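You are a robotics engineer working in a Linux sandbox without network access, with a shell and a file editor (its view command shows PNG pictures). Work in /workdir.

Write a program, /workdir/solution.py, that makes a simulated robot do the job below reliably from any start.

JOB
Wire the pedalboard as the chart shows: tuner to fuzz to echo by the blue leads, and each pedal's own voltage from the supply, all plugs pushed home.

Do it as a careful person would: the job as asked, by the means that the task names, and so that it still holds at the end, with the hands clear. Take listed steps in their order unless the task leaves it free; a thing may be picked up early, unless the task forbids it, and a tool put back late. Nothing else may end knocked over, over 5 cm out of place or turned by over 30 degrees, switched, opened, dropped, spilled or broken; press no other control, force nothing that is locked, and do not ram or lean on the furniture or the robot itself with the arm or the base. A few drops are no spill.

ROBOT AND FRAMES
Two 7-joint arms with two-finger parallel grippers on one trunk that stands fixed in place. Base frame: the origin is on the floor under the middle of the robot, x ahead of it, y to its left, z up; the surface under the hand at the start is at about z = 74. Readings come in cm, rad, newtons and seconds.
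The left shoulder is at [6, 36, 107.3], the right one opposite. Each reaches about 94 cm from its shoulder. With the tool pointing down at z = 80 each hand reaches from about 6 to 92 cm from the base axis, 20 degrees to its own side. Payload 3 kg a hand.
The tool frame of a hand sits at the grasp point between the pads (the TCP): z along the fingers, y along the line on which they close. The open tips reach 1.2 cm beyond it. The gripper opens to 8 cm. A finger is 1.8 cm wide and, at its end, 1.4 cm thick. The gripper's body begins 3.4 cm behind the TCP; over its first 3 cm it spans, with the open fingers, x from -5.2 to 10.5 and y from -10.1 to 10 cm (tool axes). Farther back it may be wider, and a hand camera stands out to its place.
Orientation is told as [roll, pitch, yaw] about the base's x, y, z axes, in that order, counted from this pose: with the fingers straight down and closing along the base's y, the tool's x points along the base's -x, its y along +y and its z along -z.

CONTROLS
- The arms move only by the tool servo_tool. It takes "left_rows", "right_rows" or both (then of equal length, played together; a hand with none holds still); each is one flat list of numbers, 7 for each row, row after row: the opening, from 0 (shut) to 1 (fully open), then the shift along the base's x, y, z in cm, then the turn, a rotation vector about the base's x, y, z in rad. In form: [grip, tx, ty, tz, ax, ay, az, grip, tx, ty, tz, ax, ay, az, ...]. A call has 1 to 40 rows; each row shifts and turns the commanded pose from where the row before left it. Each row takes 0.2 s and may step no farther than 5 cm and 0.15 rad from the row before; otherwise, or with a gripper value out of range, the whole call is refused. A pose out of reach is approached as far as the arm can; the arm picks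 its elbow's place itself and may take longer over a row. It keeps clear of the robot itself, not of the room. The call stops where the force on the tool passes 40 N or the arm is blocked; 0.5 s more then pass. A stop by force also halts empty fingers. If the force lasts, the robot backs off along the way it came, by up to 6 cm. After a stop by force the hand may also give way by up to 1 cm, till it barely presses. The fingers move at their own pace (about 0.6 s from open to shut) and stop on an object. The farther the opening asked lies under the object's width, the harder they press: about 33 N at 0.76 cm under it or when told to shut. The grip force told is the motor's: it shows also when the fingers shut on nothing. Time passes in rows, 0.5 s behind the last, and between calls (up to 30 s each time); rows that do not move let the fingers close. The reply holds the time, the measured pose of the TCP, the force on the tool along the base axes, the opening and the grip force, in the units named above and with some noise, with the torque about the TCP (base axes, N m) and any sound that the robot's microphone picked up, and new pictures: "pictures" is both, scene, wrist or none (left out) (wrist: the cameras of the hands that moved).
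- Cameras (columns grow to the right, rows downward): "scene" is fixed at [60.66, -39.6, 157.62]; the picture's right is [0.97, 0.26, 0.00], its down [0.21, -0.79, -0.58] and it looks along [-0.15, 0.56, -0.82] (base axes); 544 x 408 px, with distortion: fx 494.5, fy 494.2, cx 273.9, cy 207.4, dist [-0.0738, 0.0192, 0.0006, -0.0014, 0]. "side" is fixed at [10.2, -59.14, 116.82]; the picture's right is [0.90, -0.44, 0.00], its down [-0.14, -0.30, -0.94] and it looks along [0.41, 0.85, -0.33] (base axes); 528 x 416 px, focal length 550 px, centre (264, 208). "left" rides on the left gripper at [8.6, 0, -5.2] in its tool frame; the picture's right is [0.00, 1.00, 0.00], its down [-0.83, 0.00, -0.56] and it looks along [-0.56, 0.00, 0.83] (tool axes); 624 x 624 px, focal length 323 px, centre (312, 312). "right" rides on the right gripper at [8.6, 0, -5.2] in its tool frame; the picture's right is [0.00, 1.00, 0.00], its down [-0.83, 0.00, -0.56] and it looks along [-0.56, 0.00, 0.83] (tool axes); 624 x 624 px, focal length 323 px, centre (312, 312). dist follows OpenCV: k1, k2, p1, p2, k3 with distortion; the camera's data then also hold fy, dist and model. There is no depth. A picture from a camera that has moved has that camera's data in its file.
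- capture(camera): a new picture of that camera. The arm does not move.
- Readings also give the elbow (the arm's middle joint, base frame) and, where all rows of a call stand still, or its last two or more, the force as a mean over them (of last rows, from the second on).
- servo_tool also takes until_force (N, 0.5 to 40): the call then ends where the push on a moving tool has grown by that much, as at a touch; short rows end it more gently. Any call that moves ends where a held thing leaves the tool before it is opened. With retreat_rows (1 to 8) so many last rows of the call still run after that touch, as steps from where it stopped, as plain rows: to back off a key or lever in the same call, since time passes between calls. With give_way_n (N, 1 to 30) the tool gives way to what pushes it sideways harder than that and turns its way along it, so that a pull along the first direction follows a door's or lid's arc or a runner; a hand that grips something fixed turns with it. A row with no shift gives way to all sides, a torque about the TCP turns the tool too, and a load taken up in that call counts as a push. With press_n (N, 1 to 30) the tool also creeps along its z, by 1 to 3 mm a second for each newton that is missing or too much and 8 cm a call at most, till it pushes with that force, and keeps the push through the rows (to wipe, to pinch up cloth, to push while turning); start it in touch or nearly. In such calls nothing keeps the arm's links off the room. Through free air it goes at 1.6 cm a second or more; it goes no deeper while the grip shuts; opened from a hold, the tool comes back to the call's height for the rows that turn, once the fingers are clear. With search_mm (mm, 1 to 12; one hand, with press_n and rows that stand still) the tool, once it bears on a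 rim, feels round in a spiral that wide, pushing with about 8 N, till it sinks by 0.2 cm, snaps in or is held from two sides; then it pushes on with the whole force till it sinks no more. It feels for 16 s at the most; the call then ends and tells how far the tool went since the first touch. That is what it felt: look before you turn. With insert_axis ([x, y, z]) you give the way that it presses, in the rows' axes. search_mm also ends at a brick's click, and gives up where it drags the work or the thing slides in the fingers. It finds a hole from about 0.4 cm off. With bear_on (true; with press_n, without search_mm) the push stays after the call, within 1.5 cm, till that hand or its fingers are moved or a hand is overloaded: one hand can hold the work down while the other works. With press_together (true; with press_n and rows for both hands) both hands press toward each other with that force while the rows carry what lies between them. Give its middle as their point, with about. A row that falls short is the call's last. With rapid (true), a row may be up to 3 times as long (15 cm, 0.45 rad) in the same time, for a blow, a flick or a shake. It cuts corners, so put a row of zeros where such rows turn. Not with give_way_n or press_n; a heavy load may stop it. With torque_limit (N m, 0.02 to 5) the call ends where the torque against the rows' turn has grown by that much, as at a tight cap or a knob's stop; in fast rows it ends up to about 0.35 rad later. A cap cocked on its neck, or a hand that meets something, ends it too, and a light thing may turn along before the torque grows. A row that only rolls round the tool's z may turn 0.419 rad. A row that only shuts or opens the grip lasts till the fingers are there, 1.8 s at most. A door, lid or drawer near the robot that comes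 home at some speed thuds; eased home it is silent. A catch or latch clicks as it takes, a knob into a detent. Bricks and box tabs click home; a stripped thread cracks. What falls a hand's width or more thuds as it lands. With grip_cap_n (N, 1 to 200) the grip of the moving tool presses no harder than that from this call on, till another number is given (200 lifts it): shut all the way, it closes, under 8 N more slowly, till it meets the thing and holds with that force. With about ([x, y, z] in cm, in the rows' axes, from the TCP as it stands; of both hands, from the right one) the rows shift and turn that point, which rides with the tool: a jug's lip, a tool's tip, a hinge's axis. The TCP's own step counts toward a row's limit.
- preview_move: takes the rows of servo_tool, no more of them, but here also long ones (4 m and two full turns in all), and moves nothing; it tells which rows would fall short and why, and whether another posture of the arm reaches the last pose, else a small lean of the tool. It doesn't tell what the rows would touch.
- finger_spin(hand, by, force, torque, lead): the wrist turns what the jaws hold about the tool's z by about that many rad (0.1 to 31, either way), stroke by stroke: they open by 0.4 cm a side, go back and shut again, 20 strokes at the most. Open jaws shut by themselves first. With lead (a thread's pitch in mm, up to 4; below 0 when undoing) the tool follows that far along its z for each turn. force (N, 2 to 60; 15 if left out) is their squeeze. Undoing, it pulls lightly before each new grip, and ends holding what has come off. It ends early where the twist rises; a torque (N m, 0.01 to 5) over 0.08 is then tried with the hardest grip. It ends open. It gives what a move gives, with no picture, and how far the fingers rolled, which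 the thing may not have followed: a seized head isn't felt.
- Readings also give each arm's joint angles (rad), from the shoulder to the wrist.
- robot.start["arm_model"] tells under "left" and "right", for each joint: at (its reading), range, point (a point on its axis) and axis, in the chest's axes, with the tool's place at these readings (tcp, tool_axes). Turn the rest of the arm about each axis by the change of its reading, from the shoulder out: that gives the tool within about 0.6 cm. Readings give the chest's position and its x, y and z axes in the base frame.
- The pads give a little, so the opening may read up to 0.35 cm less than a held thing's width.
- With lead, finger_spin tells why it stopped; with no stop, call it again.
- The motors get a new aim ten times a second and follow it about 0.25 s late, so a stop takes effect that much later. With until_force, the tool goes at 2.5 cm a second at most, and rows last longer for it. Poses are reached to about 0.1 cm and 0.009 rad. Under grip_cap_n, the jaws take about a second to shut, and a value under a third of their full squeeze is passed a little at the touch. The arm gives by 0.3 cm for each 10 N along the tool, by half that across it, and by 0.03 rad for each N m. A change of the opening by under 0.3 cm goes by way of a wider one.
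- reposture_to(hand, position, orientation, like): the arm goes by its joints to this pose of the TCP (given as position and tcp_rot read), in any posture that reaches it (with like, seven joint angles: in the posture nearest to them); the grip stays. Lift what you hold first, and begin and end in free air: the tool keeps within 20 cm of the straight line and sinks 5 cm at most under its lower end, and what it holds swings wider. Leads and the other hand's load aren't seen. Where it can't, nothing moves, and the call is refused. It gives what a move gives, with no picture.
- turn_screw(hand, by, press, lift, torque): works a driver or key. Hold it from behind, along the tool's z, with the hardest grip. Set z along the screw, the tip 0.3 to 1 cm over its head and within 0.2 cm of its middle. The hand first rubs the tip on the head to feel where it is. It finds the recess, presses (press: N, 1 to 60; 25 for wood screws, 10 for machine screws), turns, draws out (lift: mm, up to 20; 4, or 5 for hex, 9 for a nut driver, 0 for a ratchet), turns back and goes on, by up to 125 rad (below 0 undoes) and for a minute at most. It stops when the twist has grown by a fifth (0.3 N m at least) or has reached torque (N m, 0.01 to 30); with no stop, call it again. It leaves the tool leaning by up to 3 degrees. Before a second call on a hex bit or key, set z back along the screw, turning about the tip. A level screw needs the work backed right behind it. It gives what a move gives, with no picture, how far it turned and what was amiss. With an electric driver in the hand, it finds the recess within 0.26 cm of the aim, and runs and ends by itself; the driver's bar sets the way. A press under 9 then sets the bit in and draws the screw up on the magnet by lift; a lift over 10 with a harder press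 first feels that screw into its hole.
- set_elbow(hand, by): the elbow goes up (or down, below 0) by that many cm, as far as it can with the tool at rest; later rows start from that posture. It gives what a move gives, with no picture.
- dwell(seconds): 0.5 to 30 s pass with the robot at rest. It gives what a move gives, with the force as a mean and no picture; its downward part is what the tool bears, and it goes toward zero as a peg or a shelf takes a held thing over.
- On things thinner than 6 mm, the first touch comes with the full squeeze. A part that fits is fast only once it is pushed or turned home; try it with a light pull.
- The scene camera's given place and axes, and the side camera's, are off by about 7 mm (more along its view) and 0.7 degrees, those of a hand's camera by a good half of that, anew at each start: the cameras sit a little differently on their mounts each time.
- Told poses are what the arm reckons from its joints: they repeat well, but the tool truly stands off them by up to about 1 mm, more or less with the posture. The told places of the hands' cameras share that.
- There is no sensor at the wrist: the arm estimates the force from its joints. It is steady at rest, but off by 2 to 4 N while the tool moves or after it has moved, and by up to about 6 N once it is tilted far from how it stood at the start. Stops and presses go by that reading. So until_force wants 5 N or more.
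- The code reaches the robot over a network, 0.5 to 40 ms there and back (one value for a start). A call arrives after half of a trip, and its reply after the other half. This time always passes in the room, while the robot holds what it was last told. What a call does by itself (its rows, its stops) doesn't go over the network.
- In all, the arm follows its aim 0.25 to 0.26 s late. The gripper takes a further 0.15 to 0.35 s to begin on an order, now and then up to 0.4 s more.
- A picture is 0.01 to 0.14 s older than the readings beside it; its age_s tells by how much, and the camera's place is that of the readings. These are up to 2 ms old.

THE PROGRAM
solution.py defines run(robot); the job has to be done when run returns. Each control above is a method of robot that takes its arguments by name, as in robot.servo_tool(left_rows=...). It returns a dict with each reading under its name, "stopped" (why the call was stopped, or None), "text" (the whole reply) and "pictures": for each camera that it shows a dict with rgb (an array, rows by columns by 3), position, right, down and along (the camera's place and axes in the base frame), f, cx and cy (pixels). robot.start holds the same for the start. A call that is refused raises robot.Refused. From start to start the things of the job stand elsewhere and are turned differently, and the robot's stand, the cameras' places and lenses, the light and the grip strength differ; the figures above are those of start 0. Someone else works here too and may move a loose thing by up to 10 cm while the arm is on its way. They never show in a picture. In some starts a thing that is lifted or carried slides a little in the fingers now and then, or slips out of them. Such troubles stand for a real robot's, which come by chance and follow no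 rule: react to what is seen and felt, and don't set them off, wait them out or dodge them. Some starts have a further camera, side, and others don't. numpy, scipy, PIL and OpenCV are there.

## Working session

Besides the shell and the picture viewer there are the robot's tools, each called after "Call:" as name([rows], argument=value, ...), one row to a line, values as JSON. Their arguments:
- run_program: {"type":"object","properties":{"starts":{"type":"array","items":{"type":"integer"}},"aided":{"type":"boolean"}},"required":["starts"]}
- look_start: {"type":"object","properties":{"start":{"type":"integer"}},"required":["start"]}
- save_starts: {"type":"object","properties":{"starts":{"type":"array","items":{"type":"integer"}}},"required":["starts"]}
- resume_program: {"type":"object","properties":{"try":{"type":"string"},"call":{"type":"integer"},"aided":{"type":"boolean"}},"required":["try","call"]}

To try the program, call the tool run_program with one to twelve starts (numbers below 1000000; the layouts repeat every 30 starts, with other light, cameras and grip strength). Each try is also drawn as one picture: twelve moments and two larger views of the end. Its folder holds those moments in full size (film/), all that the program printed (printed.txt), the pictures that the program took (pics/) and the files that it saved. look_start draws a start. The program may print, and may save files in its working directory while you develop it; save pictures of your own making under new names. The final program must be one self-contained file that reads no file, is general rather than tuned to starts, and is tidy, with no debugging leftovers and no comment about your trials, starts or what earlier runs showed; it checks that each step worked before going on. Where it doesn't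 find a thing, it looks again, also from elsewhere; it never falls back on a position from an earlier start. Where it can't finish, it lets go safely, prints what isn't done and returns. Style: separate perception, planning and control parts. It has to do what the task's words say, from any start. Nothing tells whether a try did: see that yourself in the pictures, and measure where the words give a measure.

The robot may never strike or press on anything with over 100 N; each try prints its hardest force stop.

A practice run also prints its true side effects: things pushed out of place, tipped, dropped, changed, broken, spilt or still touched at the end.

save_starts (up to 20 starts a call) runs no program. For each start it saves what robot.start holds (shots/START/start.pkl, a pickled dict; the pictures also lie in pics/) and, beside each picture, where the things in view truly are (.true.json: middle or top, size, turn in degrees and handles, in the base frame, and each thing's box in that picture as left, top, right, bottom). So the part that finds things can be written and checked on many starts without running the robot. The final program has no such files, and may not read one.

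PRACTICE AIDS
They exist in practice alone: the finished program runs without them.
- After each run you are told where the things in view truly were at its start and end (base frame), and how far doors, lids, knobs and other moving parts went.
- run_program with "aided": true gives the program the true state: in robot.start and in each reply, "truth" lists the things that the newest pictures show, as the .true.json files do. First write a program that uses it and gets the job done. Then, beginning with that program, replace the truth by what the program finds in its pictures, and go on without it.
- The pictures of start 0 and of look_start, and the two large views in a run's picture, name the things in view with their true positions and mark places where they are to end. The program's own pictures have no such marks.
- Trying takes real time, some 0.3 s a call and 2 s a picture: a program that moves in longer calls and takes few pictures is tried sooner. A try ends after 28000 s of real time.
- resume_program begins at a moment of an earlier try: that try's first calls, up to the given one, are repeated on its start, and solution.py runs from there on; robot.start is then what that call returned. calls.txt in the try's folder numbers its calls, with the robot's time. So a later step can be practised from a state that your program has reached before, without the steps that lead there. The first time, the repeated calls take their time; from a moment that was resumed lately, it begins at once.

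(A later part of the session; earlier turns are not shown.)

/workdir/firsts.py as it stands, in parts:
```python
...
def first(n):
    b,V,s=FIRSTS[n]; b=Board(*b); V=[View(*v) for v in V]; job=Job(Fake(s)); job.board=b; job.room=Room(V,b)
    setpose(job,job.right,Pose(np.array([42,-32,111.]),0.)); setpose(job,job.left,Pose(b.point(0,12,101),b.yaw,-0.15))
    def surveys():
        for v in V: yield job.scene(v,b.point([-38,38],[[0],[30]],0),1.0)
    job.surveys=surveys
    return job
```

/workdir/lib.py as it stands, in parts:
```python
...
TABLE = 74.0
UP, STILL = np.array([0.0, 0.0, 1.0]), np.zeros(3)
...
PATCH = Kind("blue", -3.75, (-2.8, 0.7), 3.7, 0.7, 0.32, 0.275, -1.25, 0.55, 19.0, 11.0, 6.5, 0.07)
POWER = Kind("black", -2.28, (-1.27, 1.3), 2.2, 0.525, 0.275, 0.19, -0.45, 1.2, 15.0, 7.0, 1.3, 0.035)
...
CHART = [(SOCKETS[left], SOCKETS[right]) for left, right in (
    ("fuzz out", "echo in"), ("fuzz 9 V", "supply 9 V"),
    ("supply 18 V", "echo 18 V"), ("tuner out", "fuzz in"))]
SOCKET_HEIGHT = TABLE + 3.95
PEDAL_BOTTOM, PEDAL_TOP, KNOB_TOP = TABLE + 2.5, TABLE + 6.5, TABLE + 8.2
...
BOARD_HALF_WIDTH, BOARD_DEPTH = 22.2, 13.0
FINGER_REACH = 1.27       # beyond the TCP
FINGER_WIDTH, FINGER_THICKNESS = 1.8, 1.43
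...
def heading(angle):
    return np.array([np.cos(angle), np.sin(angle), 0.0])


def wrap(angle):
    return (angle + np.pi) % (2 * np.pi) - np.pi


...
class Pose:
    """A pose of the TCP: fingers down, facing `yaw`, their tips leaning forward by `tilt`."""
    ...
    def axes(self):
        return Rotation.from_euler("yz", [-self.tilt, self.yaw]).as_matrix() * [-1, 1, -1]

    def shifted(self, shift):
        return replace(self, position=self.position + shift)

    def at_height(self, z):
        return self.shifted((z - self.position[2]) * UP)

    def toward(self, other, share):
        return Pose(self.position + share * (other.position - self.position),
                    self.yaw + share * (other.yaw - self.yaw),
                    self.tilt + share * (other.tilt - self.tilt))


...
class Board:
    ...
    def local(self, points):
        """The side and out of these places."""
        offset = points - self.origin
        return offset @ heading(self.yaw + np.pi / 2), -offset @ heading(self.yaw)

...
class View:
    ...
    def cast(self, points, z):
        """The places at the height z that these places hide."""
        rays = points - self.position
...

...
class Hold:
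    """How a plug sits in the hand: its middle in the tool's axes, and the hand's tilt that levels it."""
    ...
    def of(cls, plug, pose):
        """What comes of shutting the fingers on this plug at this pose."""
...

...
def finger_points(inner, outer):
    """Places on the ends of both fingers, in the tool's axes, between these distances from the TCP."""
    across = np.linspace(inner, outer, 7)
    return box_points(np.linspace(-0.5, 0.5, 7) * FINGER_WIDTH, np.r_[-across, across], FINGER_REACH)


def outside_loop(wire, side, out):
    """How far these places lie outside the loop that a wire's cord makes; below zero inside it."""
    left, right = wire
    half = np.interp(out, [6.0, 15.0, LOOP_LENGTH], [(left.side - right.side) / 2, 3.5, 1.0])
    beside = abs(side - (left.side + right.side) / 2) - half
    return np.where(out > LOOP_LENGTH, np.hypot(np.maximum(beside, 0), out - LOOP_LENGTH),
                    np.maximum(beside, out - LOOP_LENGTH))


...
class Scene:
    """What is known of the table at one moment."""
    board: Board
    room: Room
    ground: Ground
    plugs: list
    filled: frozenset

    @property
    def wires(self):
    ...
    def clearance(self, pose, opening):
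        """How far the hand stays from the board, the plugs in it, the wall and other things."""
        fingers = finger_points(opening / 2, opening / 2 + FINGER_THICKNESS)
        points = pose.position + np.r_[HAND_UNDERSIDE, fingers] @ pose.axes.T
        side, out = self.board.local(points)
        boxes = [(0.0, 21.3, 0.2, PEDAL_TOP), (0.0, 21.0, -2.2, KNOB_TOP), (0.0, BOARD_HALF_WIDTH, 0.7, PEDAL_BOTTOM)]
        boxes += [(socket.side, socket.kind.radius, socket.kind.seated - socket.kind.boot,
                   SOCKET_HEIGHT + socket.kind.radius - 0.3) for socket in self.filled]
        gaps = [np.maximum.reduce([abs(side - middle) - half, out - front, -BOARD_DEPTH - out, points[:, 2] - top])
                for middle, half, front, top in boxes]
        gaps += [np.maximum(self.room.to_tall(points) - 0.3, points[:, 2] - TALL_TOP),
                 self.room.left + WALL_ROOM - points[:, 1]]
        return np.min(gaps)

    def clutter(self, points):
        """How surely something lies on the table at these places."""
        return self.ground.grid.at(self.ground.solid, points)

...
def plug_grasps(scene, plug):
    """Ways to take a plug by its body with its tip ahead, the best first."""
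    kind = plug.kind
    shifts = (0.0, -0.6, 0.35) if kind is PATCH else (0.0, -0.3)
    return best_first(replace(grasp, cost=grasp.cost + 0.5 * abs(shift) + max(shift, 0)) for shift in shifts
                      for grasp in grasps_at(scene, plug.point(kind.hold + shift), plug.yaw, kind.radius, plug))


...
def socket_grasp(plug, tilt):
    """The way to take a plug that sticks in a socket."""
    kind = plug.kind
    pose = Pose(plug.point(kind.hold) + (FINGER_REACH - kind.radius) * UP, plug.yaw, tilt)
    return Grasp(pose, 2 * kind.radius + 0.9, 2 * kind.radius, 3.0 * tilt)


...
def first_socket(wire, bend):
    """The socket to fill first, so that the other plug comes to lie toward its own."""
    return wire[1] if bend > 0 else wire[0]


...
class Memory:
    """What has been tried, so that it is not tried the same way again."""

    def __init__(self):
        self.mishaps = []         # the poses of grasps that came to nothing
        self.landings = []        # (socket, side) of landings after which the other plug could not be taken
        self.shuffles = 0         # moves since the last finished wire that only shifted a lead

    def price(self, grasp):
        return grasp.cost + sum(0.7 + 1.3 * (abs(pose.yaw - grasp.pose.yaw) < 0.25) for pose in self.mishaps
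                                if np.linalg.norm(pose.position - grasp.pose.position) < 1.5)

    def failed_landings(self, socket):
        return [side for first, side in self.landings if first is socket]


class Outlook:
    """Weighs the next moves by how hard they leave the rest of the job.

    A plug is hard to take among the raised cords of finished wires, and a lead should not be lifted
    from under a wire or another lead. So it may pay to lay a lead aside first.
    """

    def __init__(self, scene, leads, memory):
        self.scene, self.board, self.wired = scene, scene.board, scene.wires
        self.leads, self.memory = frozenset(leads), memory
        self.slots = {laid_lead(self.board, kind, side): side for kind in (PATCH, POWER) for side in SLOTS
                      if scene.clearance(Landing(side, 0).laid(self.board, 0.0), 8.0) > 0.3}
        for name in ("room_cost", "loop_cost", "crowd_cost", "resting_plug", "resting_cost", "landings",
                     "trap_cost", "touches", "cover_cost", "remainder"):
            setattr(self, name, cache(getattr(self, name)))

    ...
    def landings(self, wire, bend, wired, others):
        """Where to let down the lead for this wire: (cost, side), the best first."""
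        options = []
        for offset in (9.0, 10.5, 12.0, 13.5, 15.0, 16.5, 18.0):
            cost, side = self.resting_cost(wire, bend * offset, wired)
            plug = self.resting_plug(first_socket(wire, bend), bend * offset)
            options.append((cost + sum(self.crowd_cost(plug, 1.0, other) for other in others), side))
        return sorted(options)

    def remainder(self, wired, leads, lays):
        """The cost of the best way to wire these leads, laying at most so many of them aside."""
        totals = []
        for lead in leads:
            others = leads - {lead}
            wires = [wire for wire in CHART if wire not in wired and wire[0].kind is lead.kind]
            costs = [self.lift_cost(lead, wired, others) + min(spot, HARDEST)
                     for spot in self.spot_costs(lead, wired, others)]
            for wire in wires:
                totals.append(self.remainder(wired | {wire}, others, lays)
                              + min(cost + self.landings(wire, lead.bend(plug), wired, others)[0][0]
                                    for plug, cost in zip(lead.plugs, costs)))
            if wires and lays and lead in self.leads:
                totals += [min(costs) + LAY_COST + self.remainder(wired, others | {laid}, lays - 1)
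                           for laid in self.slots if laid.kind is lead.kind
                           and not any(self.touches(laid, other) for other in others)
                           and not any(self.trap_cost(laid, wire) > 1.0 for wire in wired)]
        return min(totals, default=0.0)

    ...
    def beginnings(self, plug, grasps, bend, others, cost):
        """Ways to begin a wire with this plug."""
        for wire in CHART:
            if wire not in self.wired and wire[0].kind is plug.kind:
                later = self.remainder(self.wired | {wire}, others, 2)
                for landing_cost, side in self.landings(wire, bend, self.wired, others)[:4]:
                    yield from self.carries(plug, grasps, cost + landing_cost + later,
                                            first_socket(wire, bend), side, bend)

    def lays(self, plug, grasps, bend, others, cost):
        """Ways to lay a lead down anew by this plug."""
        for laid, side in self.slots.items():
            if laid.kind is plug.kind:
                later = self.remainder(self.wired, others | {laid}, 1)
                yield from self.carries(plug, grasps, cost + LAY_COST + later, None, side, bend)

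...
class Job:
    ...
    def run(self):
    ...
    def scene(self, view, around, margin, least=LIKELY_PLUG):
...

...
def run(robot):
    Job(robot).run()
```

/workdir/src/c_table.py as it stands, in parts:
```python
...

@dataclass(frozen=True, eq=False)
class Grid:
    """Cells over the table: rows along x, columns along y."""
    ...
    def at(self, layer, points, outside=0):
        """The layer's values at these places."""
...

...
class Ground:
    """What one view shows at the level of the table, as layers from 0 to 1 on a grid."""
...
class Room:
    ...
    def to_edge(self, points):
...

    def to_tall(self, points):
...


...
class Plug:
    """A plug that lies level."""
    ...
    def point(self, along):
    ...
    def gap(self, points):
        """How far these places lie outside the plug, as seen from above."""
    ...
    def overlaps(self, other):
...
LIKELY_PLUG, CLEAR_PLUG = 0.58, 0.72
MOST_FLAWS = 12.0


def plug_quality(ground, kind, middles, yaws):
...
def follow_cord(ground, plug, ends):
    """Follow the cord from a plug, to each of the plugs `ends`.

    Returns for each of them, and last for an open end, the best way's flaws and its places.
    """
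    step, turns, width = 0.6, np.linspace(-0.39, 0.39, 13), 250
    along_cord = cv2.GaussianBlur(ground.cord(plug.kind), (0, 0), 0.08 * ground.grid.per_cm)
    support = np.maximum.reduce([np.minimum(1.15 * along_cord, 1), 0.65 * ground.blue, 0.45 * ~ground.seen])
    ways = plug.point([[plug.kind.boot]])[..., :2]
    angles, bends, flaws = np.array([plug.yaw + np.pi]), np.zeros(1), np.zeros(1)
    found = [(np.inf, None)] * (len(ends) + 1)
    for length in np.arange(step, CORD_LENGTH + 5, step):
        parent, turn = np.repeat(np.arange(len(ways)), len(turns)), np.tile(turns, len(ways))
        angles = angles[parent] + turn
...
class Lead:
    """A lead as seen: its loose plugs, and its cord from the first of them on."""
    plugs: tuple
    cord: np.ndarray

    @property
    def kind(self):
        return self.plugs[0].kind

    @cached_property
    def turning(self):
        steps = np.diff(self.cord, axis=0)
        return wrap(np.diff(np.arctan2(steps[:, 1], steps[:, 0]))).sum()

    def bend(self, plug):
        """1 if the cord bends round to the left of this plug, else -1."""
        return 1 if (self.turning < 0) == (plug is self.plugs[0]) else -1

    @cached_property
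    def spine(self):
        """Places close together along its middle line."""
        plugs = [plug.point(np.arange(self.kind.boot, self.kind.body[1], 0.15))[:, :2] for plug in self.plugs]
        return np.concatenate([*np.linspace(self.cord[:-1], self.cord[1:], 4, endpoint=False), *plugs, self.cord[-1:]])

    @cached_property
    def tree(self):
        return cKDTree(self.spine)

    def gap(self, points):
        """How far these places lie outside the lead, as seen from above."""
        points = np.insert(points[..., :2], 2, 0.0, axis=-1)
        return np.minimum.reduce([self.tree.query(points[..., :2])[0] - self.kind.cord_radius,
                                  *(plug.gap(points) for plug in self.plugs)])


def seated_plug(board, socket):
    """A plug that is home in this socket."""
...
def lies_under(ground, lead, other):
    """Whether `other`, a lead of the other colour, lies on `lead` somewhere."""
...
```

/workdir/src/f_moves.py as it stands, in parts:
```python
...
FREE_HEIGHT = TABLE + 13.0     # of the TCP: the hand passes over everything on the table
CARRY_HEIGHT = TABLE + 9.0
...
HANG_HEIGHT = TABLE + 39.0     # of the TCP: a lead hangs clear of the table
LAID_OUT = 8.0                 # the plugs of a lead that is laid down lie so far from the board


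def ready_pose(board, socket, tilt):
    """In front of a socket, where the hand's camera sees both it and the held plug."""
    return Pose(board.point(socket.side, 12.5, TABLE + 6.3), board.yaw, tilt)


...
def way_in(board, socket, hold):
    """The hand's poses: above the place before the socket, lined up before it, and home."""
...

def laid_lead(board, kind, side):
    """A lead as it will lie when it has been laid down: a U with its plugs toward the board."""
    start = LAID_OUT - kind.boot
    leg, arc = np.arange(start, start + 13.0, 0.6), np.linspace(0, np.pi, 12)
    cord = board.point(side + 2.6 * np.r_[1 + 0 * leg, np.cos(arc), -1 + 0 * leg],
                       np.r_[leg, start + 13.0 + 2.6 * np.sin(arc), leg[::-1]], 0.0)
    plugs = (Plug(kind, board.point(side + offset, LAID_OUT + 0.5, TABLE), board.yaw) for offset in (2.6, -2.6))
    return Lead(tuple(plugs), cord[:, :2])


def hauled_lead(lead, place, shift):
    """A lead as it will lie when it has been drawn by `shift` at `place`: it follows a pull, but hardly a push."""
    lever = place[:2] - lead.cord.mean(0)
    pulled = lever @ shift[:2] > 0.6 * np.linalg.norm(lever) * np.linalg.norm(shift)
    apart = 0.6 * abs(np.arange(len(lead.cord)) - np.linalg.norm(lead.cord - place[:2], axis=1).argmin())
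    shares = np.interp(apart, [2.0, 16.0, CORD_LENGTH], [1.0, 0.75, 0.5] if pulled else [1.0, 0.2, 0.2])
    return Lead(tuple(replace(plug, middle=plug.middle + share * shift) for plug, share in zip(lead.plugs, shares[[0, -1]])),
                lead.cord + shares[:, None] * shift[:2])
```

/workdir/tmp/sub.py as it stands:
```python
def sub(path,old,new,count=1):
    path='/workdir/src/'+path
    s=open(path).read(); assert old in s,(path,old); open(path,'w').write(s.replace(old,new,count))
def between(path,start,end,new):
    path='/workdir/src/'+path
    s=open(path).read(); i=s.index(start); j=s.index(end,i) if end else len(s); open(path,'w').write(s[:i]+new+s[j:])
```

View /workdir/tmp/a.png

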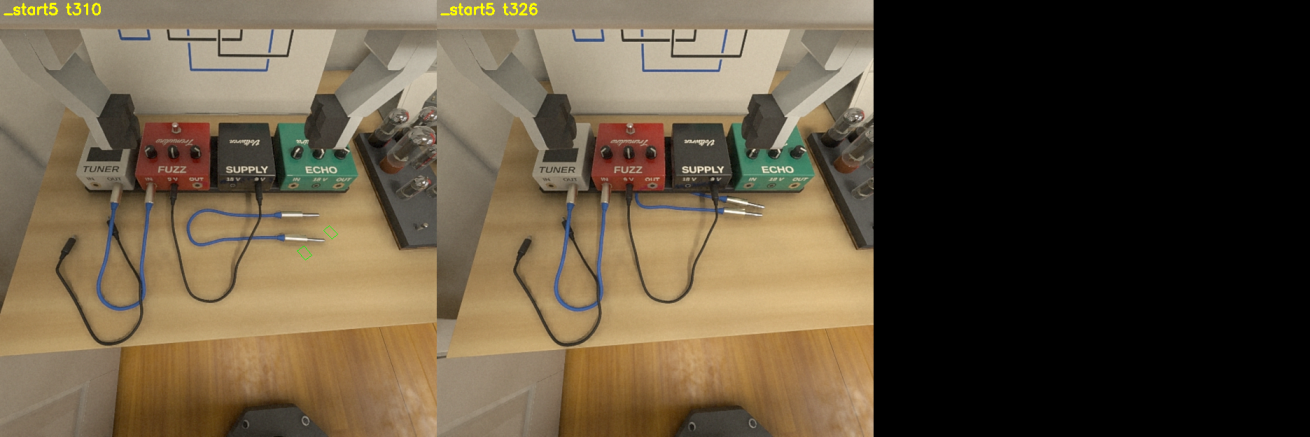

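```bash
cd /workdir && cp -r src tmp/src_019
cat > src/f_grasp.py <<'E'
# ======================================================================================
# Planning: room for the hand, and grasps
# ======================================================================================

FAIR_GRASP = 3.2               # the highest cost of a grasp that is worth trying
TALL_TOP = TABLE + 11.0
WALL_ROOM = 6.5                # the hand may reach so far past the table's left edge
LOOP_LENGTH = 17.5             # the cord of a finished wire reaches so far out
CORD_MARGIN = 0.8              # the fingers keep so far from where a plugged cord should run
SLANTS = np.radians([0, -10, 10, -20, 20, -30, 30, -40, 40, -50, 50])


def box_points(xs, ys, z):
    return np.array(list(product(xs, ys, [z])))


HAND_UNDERSIDE = np.concatenate([
    box_points([-2.1, 0.0, 2.1], np.linspace(-10.1, 10.1, 15), -3.45),
    box_points([-5.2, -3.7], [-1.6, 1.6], -4.5),
    box_points([4.0, 6.5, 8.5, 10.5], [-2.6, 0.0, 2.6], -3.3)])


def finger_points(inner, outer, count=7):
    """Places on the ends of both fingers, in the tool's axes, between these distances from the TCP."""
    across = np.linspace(inner, outer, count)
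    return box_points(np.linspace(-0.5, 0.5, count) * FINGER_WIDTH, np.r_[-across, across], FINGER_REACH)


def outside_loop(wire, side, out):
    """How far these places lie outside the loop that a wire's cord makes; below zero inside it."""
    left, right = wire
    half = np.interp(out, [6.0, 15.0, LOOP_LENGTH], [(left.side - right.side) / 2, 3.0, 1.0])
    beside = abs(side - (left.side + right.side) / 2) - half
    return np.where(out > LOOP_LENGTH, np.hypot(np.maximum(beside, 0), out - LOOP_LENGTH),
                    np.maximum(beside, out - LOOP_LENGTH))


def cord_cost(room):
    """The cost of coming so near a plugged cord. A finger on it levers its plug out; one under it drags the board."""
    return np.where(room < CORD_MARGIN, np.inf, np.interp(room, [CORD_MARGIN, 2.0], [1.2, 0.0]))


def plug_cost(gap):
    """The cost of coming so near another loose plug."""
    return np.interp(gap, [-0.3, 0.1, 0.4], [4.0, 0.7, 0.0])


@dataclass(frozen=True, eq=False)
class Scene:
    """What is known of the table at one moment."""
    board: Board
    room: Room
    ground: Ground
    plugs: list
    filled: frozenset

    @property
    def wires(self):
        """The finished wires."""
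        return frozenset(wire for wire in CHART if self.filled.issuperset(wire))

    def plugs_of(self, kind):
        return [plug for plug in self.plugs if plug.kind is kind]

    def clearance(self, pose, opening):
        """How far the hand stays from the board, the plugs in it, the wall and other things."""
        fingers = finger_points(opening / 2, opening / 2 + FINGER_THICKNESS, 3)
        points = pose.position + np.r_[HAND_UNDERSIDE, fingers] @ pose.axes.T
        side, out = self.board.local(points)
        boxes = [(0.0, 21.3, 0.2, PEDAL_TOP), (0.0, 21.0, -2.2, KNOB_TOP), (0.0, BOARD_HALF_WIDTH, 0.7, PEDAL_BOTTOM)]
        boxes += [(socket.side, socket.kind.radius, socket.kind.seated - socket.kind.boot,
                   SOCKET_HEIGHT + socket.kind.radius - 0.3) for socket in self.filled]
        gaps = [np.maximum.reduce([abs(side - middle) - half, out - front, -BOARD_DEPTH - out, points[:, 2] - top])
                for middle, half, front, top in boxes]
        gaps += [np.maximum(self.room.to_tall(points) - 0.3, points[:, 2] - TALL_TOP),
                 self.room.left + WALL_ROOM - points[:, 1]]
        return np.min(gaps)

    def cord_room(self, points):
        """How far all of these places stay from where the plugged cords should run."""
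        side, out = self.board.local(points)
        legs = [np.hypot(side - socket.side, np.maximum(out - 11.0, 0)) for socket in self.filled.difference(*self.wires)]
        return np.min([abs(outside_loop(wire, side, out)) for wire in self.wires] + legs, initial=np.inf)

    def clutter(self, points):
        """How surely something lies on the table at these places."""
        return self.ground.grid.at(self.ground.solid, points)

    def raised_cords(self, points, own):
        """The cost of the cords that are seen to slope over these places, from plugged plugs to the table."""
        side, out = self.board.local(points)
        near = np.any([abs(side - socket.side) < 1.5 + 0.3 * out for socket in self.filled], 0) & (out < 15.0)
        if not near.any():
            return 0.0
        rise = np.interp(out, [5.0, 15.0], [3.3, 0.0]) * [[0.75], [1.1]]
        seen = self.ground.view.cast(points * [1, 1, 0] + (Ground.LEVEL + rise)[..., None] * UP, Ground.LEVEL)
        cords = self.clutter(seen) * (own.gap(seen) > 0.2 if own else 1)
        return (near * cords.max(0) * np.interp(out, [9.0, 14.0], [16.0, 4.0])).mean()


@dataclass(frozen=True, eq=False)
class Grasp:
    pose: Pose
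    opening: float
    width: float          # of what the fingers shut on
    cost: float
    retreat: float = 0.0  # how far the hand draws back before it lifts

    def widened(self, left, right):
        return replace(self, pose=self.pose.shifted((left - right) / 2 * self.pose.axes[:, 1]),
                       opening=self.opening + left + right, cost=self.cost + 1.2 * (0.65 - min(left, right)))

    def footprint(self, count=7):
        """Places under the open fingers, and places between them."""
        inner = self.opening / 2
        return [self.pose.position + finger_points(*span, count) @ self.pose.axes.T
                for span in ((inner, inner + FINGER_THICKNESS), (0.0, inner))]


def stances(scene, place, direction, radius, slants=SLANTS):
    """How the hand fits over a round thing that runs along `direction`, with the fingers just touching it.

    Fingers at a slant turn the thing as they shut.
    """
    for slant in slants:
        opening = FINGER_WIDTH * np.tan(abs(slant)) + 2 * radius / np.cos(slant)
        for tilt in (0.0, 0.14, 0.26):
            height = TABLE + 0.08 + FINGER_REACH * np.cos(tilt) + FINGER_WIDTH / 2 * np.sin(tilt)
            pose = Pose(place, wrap(direction + slant), tilt).at_height(height)
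            pose = pose.shifted(-(height - TABLE - radius) * np.tan(tilt) * heading(pose.yaw))
            clearance = scene.clearance(pose, opening + 1.3)
            if clearance >= 0.35 and abs(pose.yaw) < 2.9:
                yield Grasp(pose, opening, 2 * radius, 1.3 * slant ** 2 + 2.5 * tilt + 0.6 * max(1.2 - clearance, 0))
                break


def best_first(grasps):
    return sorted((grasp for grasp in grasps if grasp.cost < np.inf), key=lambda grasp: grasp.cost)


def grasps_at(scene, place, direction, radius, own=None, slants=SLANTS):
    """Ways to take a round thing, each weighed by what else is seen under and between the fingers."""
    neighbours = [plug for plug in scene.plugs if not (own and own.overlaps(plug))
                  and plug.gap(place) < 6.0 and plug.quality > LIKELY_PLUG + 0.05]

    def weighed(grasp):
        under, between = grasp.footprint()
        between = between[abs((between - place) @ heading(direction + np.pi / 2)) > radius + 0.25]
        both = np.r_[under, between]
        return replace(grasp, cost=grasp.cost + np.interp(radius, [0.3, 0.5, 0.7], [12.0, 7.0, 3.2])
                       * scene.clutter(under).mean() + 4.5 * scene.clutter(between).mean()
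                       + cord_cost(scene.cord_room(both)) + scene.raised_cords(both, own)
                       + plug_cost(min([plug.gap(both).min() for plug in neighbours], default=1.0)))

    spares = (0.65, 0.65), (0.3, 0.3), (0.1, 0.65), (0.65, 0.1)
    return [grasp for stance in stances(scene, place, direction, radius, slants)
            for grasp in best_first(weighed(stance.widened(*spare)) for spare in spares)[:1]]


def with_retreat(scene, plug, grasp):
    """The grasp with the retreat that draws the plug's tip out from under the board or a plugged cord."""
    ahead, kind = heading(grasp.pose.yaw), plug.kind
    front = grasp.pose.position + np.linspace(0.0, kind.tip - kind.hold, 8)[:, None] * ahead
    for retreat in np.arange(0.0, 4.1, 1.0):
        moved = replace(grasp, pose=grasp.pose.shifted(-retreat * ahead), opening=grasp.width)
        if scene.cord_room(moved.footprint(3)[0]) < CORD_MARGIN or scene.clearance(moved.pose, grasp.width) < 0.3:
            break
        side, out = scene.board.local(front[-1] - retreat * ahead)
        if scene.cord_room(front - retreat * ahead) > 1.2 and (out > 1.2 or abs(side) > BOARD_HALF_WIDTH + 0.5):
            return replace(grasp, retreat=retreat, cost=grasp.cost + 0.25 * retreat)
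    return replace(grasp, cost=np.inf)


def plug_grasps(scene, plug):
    """Ways to take a plug by its body with its tip ahead, the best first."""
    kind = plug.kind
    return best_first(with_retreat(scene, plug, replace(grasp, cost=grasp.cost + 0.5 * abs(shift) + max(shift, 0)))
                      for shift in ((0.0, -0.6, 0.35) if kind is PATCH else (0.0, -0.3))
                      for grasp in grasps_at(scene, plug.point(kind.hold + shift), plug.yaw, kind.radius, plug))


def cord_places(scene, lead, anywhere=False):
    """Where a lead's cord is seen on the table, near its bend or anywhere: (place, direction, cost)."""
    for k in range(3, len(lead.cord) - 3, 2):
        place, step = np.r_[lead.cord[k], TABLE], lead.cord[k + 1] - lead.cord[k - 1]
        off_middle = CORD_STEP * abs(k - len(lead.cord) / 2)
        if ((anywhere or off_middle < 6.0 and len(lead.plugs) == 2) and scene.room.to_edge(place) > 0.5
                and scene.ground.grid.at(scene.ground.cord(lead.kind), place) > 0.6):
            for turn in (0.0, np.pi):
                yield place, np.arctan2(step[1], step[0]) + turn, 0.1 * off_middle


def cord_grasps(scene, lead, anywhere):
    """Ways to take a lead by its cord, the best first."""
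    return best_first(replace(grasp, cost=grasp.cost + cost) for place, direction, cost in cord_places(scene, lead, anywhere)
                      for grasp in grasps_at(scene, place, direction, lead.kind.cord_radius,
                                             slants=SLANTS if anywhere else SLANTS[[0, 3, 4]]))


def socket_grasp(plug, tilt):
    """The way to take a plug that sticks in a socket."""
    kind = plug.kind
    pose = Pose(plug.point(kind.hold) + (FINGER_REACH - kind.radius) * UP, plug.yaw, tilt)
    return Grasp(pose, 2 * kind.radius + 0.9, 2 * kind.radius, 3.0 * tilt)
E
PYTHONPATH=tmp python - <<'E'
from sub import *
sub('c_table.py','MOST_FLAWS = 12.0\n','MOST_FLAWS = 12.0\nCORD_STEP = 0.6\n')
sub('c_table.py','step, turns, width = 0.6,','step, turns, width = CORD_STEP,')
between('c_table.py','    @cached_property\n    def turning','    @cached_property\n    def spine','''    @cached_property
    def turning(self):
        """How far the cord turns to the left; zero where it is not all seen, or may be misread where it crosses itself."""
        steps, third = np.diff(self.cord, axis=0), len(self.cord) // 3
        turning = wrap(np.diff(np.arctan2(steps[:, 1], steps[:, 0]))).sum()
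        apart = np.linalg.norm(self.cord[:third, None] - self.cord[-third:], axis=-1).min()
        return turning * (len(self.plugs) == 2 and apart > 1.0 and 1.5 < abs(turning) < 4.5)

    def bend(self, plug):
        """1 if the cord bends round to the left of this plug, -1 if to the right, 0 if that is unsure."""
        return int(np.sign(self.turning)) * (-1 if plug is self.plugs[0] else 1)

    @cached_property
    def apex(self):
        """The middle of the cord's bend, facing the plugs."""
        place = self.cord[len(self.cord) // 2]
        x, y = np.mean([plug.middle[:2] for plug in self.plugs], 0) - place
        return Pose(np.r_[place, TABLE], np.arctan2(y, x))

''')
between('f_moves.py','LAID_OUT =','def ready_pose','''LAID_OUT = 9.0                 # the plugs of a lead that is laid down lie so far from the board
BEND_RADIUS, LEG_LENGTH = 2.6, 12.4


''')
between('f_moves.py','@dataclass(frozen=True, eq=False)\nclass Landing',None,'''def laid_lead(board, kind, side):
    """A lead as it will lie when it has been laid down: a U with its plugs toward the board."""
    start = LAID_OUT - kind.boot
    leg, arc = np.arange(start, start + LEG_LENGTH, CORD_STEP), np.linspace(0, np.pi, 14)
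    cord = board.point(side + BEND_RADIUS * np.r_[1 + 0 * leg, np.cos(arc), -1 + 0 * leg],
                       np.r_[leg, start + LEG_LENGTH + BEND_RADIUS * np.sin(arc), leg[::-1]], 0.0)
    plugs = (Plug(kind, board.point(side + way * BEND_RADIUS, LAID_OUT, TABLE), board.yaw) for way in (1, -1))
    return Lead(tuple(plugs), cord[:, :2])


@dataclass(frozen=True, eq=False)
class Landing:
    """Lift a lead till it hangs, turn it to face the board and let it down. A leaning hand reaches farther.

    The hand ends at `side` and `out`, turned by `turn` from facing the board. The cord keeps its bend,
    so the lower plug of a lead that hangs by a plug comes to lie on that side of the held one.
    """
    side: float
    out: float = LAID_OUT + 1.0
    turn: float = 0.0
    lean: float = 0.0
    aside: float = 0.0    # how far the hand goes to the left before it lays the lead down

    @classmethod
    def by_cord(cls, board, lead, pose, side):
        """The landing that lays a lead down at `side`, when the hand holds its cord at `pose`."""
        apex, offset = lead.apex, pose.position - lead.apex.position
        out = LAID_OUT - lead.kind.boot + LEG_LENGTH + BEND_RADIUS - offset @ heading(apex.yaw)
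        return cls(side + np.clip(offset @ heading(apex.yaw + np.pi / 2), -BEND_RADIUS, BEND_RADIUS),
                   max(out, cls.out), wrap(pose.yaw - apex.yaw))

    def route(self, board, start):
        """The poses on the way up, and those on the way down."""
        behind, touch_out, length = (np.interp(self.out, [10.0, 25.0], ends)
                                     for ends in ([8.0, -5.0], [13.0, 9.0], [33.0, 21.0]))
        height = min(TABLE + length + 12.0, HANG_HEIGHT) + 3.0 * self.lean

        def hanging(side, out, yaw):
            place = board.point(side, out, height) + (behind - 5.0 * self.lean) * heading(yaw - self.turn)
            return Pose(place, yaw, max(start.tilt, self.lean))

        raised, end = start.at_height(CARRY_HEIGHT), self.end(board, start.tilt)
        lifted = hanging(np.clip(board.local(start.position)[0], -8.0, 8.0), 14.5, start.yaw)
        over = hanging(self.side, touch_out, end.yaw)
        return ((raised, raised.toward(lifted, 0.75).at_height(TABLE + 22.0), lifted),
                (over, over.at_height(TABLE + length), end))

    def end(self, board, tilt):
        return Pose(board.point(self.side, self.out - 2.0 * (self.out > 18.0), TABLE + 7.0), board.yaw + self.turn, tilt)

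    def laid(self, board, tilt):
        """Where to let go of the lead."""
        return Pose(board.point(self.side + self.aside, self.out, TABLE + FINGER_REACH + 0.3 + tilt),
                    board.yaw + self.turn, tilt)


@dataclass(frozen=True, eq=False)
class Carry:
    """Take `plug` to `socket`, with its lead let down at `landing` first.

    Without a socket, lay the lead down there; without a plug, it is held by its cord.
    """
    plug: Plug
    socket: Socket
    landing: Landing = None

    def route(self, board, start):
        """The poses on the way up, and those on the way down."""
        if self.landing:
            return self.landing.route(board, start)
        return (start.at_height(FREE_HEIGHT),), (ready_pose(board, self.socket, start.tilt).at_height(FREE_HEIGHT),)

    def poses(self, board, pose):
        """Every pose on the way, from above the grasp at `pose` on."""
        up, down = self.route(board, pose)
        if self.socket is None:
            return pose.at_height(FREE_HEIGHT), pose, *up, *down, self.landing.laid(board, pose.tilt)
        home = way_in(board, self.socket, Hold.of(self.plug, pose))[-1]
        return pose.at_height(FREE_HEIGHT), pose, *up, *down, ready_pose(board, self.socket, pose.tilt), home


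@dataclass(frozen=True, eq=False)
class Slide:
    """Push a plug into its socket or draw it out."""
    shift: np.ndarray

    def poses(self, _, pose):
        return pose.at_height(FREE_HEIGHT), pose, pose.shifted(self.shift)
''')
E
cat > src/f_outlook.py <<'E'
# ======================================================================================
# Planning: the order of the work
# ======================================================================================

LAY_COST, TRAP_COST, COVERED_COST, RETRY_COST, STUCK_COST = 1.8, 1.6, 6.0, 5.0, 12.0
SCATTER = np.array([[0.0, 0.0], [1.8, 0.0], [-1.8, 0.0], [0.0, 4.0]])      # of a plug that is let down: side and out


def first_socket(wire, bend):
    """The socket to fill first, so that the other plug comes to lie toward its own."""
    return wire[1] if bend > 0 else wire[0]


class Memory:
    """What has been tried, so that it is not tried the same way again."""

    def __init__(self):
        self.mishaps = []         # the poses of grasps that came to nothing
        self.landings = []        # (socket, side) of landings after which the other plug could not be taken
        self.undone = Counter()   # the wires that had to be taken out again
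        self.shuffles = 0         # moves since the last finished wire that only shifted a lead

    def price(self, grasp):
        return grasp.cost + sum(0.7 + 1.3 * (abs(pose.yaw - grasp.pose.yaw) < 0.25) for pose in self.mishaps
                                if np.linalg.norm(pose.position - grasp.pose.position) < 1.5)

    def failed_landings(self, socket):
        return [side for first, side in self.landings if first is socket]


class Handle:
    """A part by which to take a lead: the ways the hand fits over it, and how they fare as the table changes.

    Each cost is an array with a row for each place where the part may lie, and a column for each way.
    """

    def __init__(self, board, grasps, scatter, plug=None):
        self.board, self.plug, self.width = board, plug, grasps[0].width if grasps else 0.0
        grasps = [grasp.widened(0.3, 0.3) for grasp in grasps]
        self.cost = np.array([grasp.cost - 0.4 for grasp in grasps]) + 0 * scatter[:, :1]
        shifts = board.point(*scatter.T, 0.0) - board.point(0.0, 0.0, 0.0)
        self.fingers = np.reshape([grasp.footprint(3)[0] for grasp in grasps], (-1, 18, 3)) + shifts[:, None, None]
        self.front = plug.point([plug.kind.hold, plug.kind.tip]) + shifts[:, None] if plug else None
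        self.by_wire, self.by_lead = cache(self.by_wire), cache(self.by_lead)

    def by_wire(self, wire):
        outside = outside_loop(wire, *self.board.local(self.fingers))
        cost = cord_cost(np.maximum(outside.min(-1), -outside.max(-1)) - 0.2) + 1.0 * (outside.max(-1) < 0)
        if self.plug:
            outside = outside_loop(wire, *self.board.local(self.front))
            cost = cost + 2.0 * (np.maximum(outside.min(-1), -outside.max(-1)) < 1.2)[:, None]
        return cost

    def by_lead(self, lead, own):
        plugs = sum(plug_cost(plug.gap(self.fingers).min(-1)) for plug in lead.plugs if plug is not self.plug)
        cords = np.interp(lead.gap(self.fingers).min(-1), [0.1, 0.5], [1.0, 0.0])
        return plugs + (not own) * cords * np.interp(self.width, [0.6, 1.05, 1.4], [3.0, 1.6, 0.8])

    def best(self, wired, lead, others, most):
        """The cost to expect, when these wires are in and these other leads lie about."""
        cost = (self.cost + sum(map(self.by_wire, wired)) + sum(self.by_lead(other, False) for other in others)
                + (self.by_lead(lead, True) if lead else 0.0))
        best = cost.min(-1, initial=np.inf)
        return np.where(best < FAIR_GRASP, best, np.minimum(4 * best - 3 * FAIR_GRASP, most)).mean()


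class Outlook:
    """Weighs the next moves by how hard they leave the rest of the job.

    A plug cannot be taken beside the raised cords of finished wires, and a lead should not be lifted
    from under a wire or another lead. So it may pay to lay a lead aside first.
    """

    def __init__(self, scene, leads, memory):
        self.scene, self.board, self.wired = scene, scene.board, scene.wires
        self.leads, self.memory = frozenset(leads), memory
        for name in ("free", "handle", "cord_handle", "take_cost", "resting", "landings", "trap_cost", "touches",
                     "cover_cost", "remainder"):
            setattr(self, name, cache(getattr(self, name)))
        sides = [side for side in np.arange(40.0, -40.0, -0.5) if self.free(side - 4.5, side + 4.5)]
        self.slots = {laid_lead(self.board, kind, side): side for kind in (PATCH, POWER)
                      for side in {*sides[::7], *sides[-1:]}}

    def free(self, right, left):
        """Whether the table has room for a lead to come down between these sides."""
        places = self.board.point(np.linspace(right, left, 6), [[5.0], [9.0], [13.0], [17.0]], TABLE)
        return (self.scene.room.left - places[1:, :, 1]).min() > 1.5 and self.scene.room.to_tall(places).min() > 1.0

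    # ---- How hard a lead is to take, to lift and to let down ----

    def handle(self, plug, doubt):
        grasps = stances(self.scene, plug.point(plug.kind.hold - 0.3), plug.yaw, plug.kind.radius)
        return Handle(self.board, list(grasps), doubt * SCATTER[:4 if doubt else 1], plug)

    def cord_handle(self, lead):
        grasps = [replace(grasp, cost=grasp.cost + cost) for place, direction, cost in cord_places(self.scene, lead)
                  for grasp in stances(self.scene, place, direction, lead.kind.cord_radius, SLANTS[[0, 3, 4]])]
        return Handle(self.board, grasps, SCATTER[:1])

    def take_cost(self, lead, plug, wired, others):
        """The cost of taking a lead by this plug, or by its cord."""
        handle = self.handle(plug, 0.6 * (lead not in self.leads)) if plug else self.cord_handle(lead)
        return handle.best(wired, lead, others, STUCK_COST)

    def trap_cost(self, lead, wire):
        outside = outside_loop(wire, *self.board.local(np.insert(lead.spine, 2, 0.0, axis=1)))
        return np.interp(outside.min(), [-1.5, 1.0], [TRAP_COST, 0.0])

    def touches(self, lead, other):
        return other.gap(lead.spine).min() < (0.0 if {lead, other} <= self.leads else 1.0)

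    def cover_cost(self, lead, other):
        if not self.touches(lead, other):
            return 0.0
        if not {lead, other} <= self.leads:
            return 1.0 if other in self.leads else COVERED_COST
        return COVERED_COST * (0.3 if lead.kind is other.kind else lies_under(self.scene.ground, lead, other))

    def lift_cost(self, lead, wired, others):
        return (sum(self.trap_cost(lead, wire) for wire in wired) + sum(self.cover_cost(lead, other) for other in others)
                + 5.0 * max(0.8 - lead.plugs[0].quality, 0))

    def resting(self, socket, offset):
        """The other plug of a lead in this socket, where it should come to lie."""
        kind = socket.kind
        return self.handle(Plug(kind, self.board.point(socket.side + offset, kind.rests, TABLE),
                                self.board.yaw + kind.splay * offset), 1.0)

    def landings(self, wire, bend, wired, others):
        """Where to let down the lead for this wire: (cost, side), the best first."""
        socket, options = first_socket(wire, bend), []
        for offset in np.arange(7.5, 18.1, 1.5):
            rest = socket.side + bend * offset
            side = rest - bend * socket.kind.drift
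            if self.free(*sorted([side, side + bend * 8.0])):
                cost = (self.resting(socket, bend * offset).best(wired, None, others, RETRY_COST)
                        + 0.12 * abs(offset - 13.0) + 0.4 * len(set(CHART[:CHART.index(wire)]) - wired)
                        + sum(0.6 + 1.2 * (abs(side - old) < 2.5) for old in self.memory.failed_landings(socket))
                        + 2.0 * self.memory.undone[wire] * len(others))
                options.append((cost, side))
        return sorted(options)

    def remainder(self, wired, leads, lays):
        """The cost of the best way to wire these leads, laying at most so many of them aside."""
        totals = [STUCK_COST * len(leads)]
        for lead in leads:
            others = leads - {lead}
            wires = [wire for wire in CHART if wire not in wired and wire[0].kind is lead.kind]
            lift = self.lift_cost(lead, wired, others)
            takes = {plug: self.take_cost(lead, plug, wired, others) for plug in lead.plugs}
            for wire in wires:
                direct = [take + cost for plug, take in takes.items() if lead.bend(plug)
                          for cost, _ in self.landings(wire, lead.bend(plug), wired, others)[:1]]
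                if lead in self.leads:
                    take = min(self.take_cost(lead, None, wired, others), *takes.values())
                    direct.append(take + LAY_COST + RETRY_COST)
                totals.append(lift + min(direct, default=STUCK_COST) + self.remainder(wired | {wire}, others, lays))
            if wires and lays and lead in self.leads:
                totals += [lift + take + LAY_COST + self.remainder(wired, others | {laid}, lays - 1)
                           for laid in self.slots if laid.kind is lead.kind
                           and not any(self.touches(laid, other) for other in others)
                           and not any(self.trap_cost(laid, wire) for wire in wired)]
        return min(totals) if leads else 0.0

    # ---- The next moves, each as (cost, grasp, move) ----

    def carries(self, plug, grasps, cost, socket, landing):
        end = landing.end(self.board, 0.0) if socket else landing.laid(self.board, 0.0)
        if self.scene.clearance(end, 3.0) > 0.8:
            for lean in (0.0, 0.5):
                carry = Carry(plug, socket, replace(landing, lean=lean))
                yield from ((cost + 0.6 * lean, grasp, carry) for grasp in grasps)

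    def beginnings(self, plug, grasps, bend, others, cost):
        """Ways to begin a wire with this plug."""
        for wire in CHART:
            if bend and wire not in self.wired and wire[0].kind is plug.kind:
                later = self.remainder(self.wired | {wire}, others, 2)
                for landing_cost, side in self.landings(wire, bend, self.wired, others)[:4]:
                    yield from self.carries(plug, grasps, cost + landing_cost + later,
                                            first_socket(wire, bend), Landing(side))

    def places(self, kind, others):
        """Where to lay down a lead of this kind: (cost, side)."""
        reluctance = 0.5 * max(self.memory.shuffles - 1, 0) ** 2
        return [(LAY_COST + reluctance + self.remainder(self.wired, others | {laid}, 1), side)
                for laid, side in self.slots.items() if laid.kind is kind]

    def plug_lays(self, plug, grasps, bend, others, cost):
        """Ways to lay a lead down anew by this plug."""
        for later, side in self.places(plug.kind, others):
            side -= 1.5 * bend
            if self.free(side - (2.5 if bend > 0 else 8.0), side + (2.5 if bend < 0 else 8.0)):
                yield from self.carries(plug, grasps, cost + later + 0.3, None, Landing(side, aside=-1.5 * bend))

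    def cord_lays(self, lead, grasps, others, cost):
        """Ways to lay a lead down anew by its cord."""
        for (later, side), grasp in product(self.places(lead.kind, others), grasps):
            landing = Landing.by_cord(self.board, lead, grasp.pose, side)
            if abs(landing.turn) < 2.4 and (landing.out > 20.0 or self.free(side - 9.0, side + 9.0)):
                yield from self.carries(None, [grasp], cost + later, None, landing)

    def fair(self, grasps, desperate):
        return [grasp for grasp in grasps if self.memory.price(grasp) < FAIR_GRASP + 1.5 * desperate][:16]

    def moves(self, lead, desperate):
        """All ways to go on with this lead."""
        others = self.leads - {lead}
        cost = self.lift_cost(lead, self.wired, others)
        for plug in lead.plugs:
            if grasps := self.fair(plug_grasps(self.scene, plug), desperate):
                yield from self.beginnings(plug, grasps, lead.bend(plug), others, cost)
                yield from self.plug_lays(plug, grasps, lead.bend(plug), others, cost)
        if grasps := self.fair(cord_grasps(self.scene, lead, desperate), desperate):
            yield from self.cord_lays(lead, grasps, others, cost)

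    def hemmed_in(self, lead):
        """Whether another loose lead is in the way of this one."""
        return any(other.gap(lead.spine).min() < 2.0 for other in self.leads - {lead})

    def withdrawals(self, wire, socket, again):
        """Ways to go on by drawing out the only plug of this wire, which is in `socket`; it may go in `again`."""
        plug, bend = seated_plug(self.board, socket), 1 if socket is wire[1] else -1
        grasps = [socket_grasp(plug, tilt) for tilt in (0.0, 0.2)]
        yield from self.plug_lays(plug, grasps, 0, self.leads, 0.0)
        if again:
            yield from (option for option in self.beginnings(plug, grasps, bend, self.leads, 0.0)
                        if option[2].socket is socket)
E
```

```text
(no output)
```

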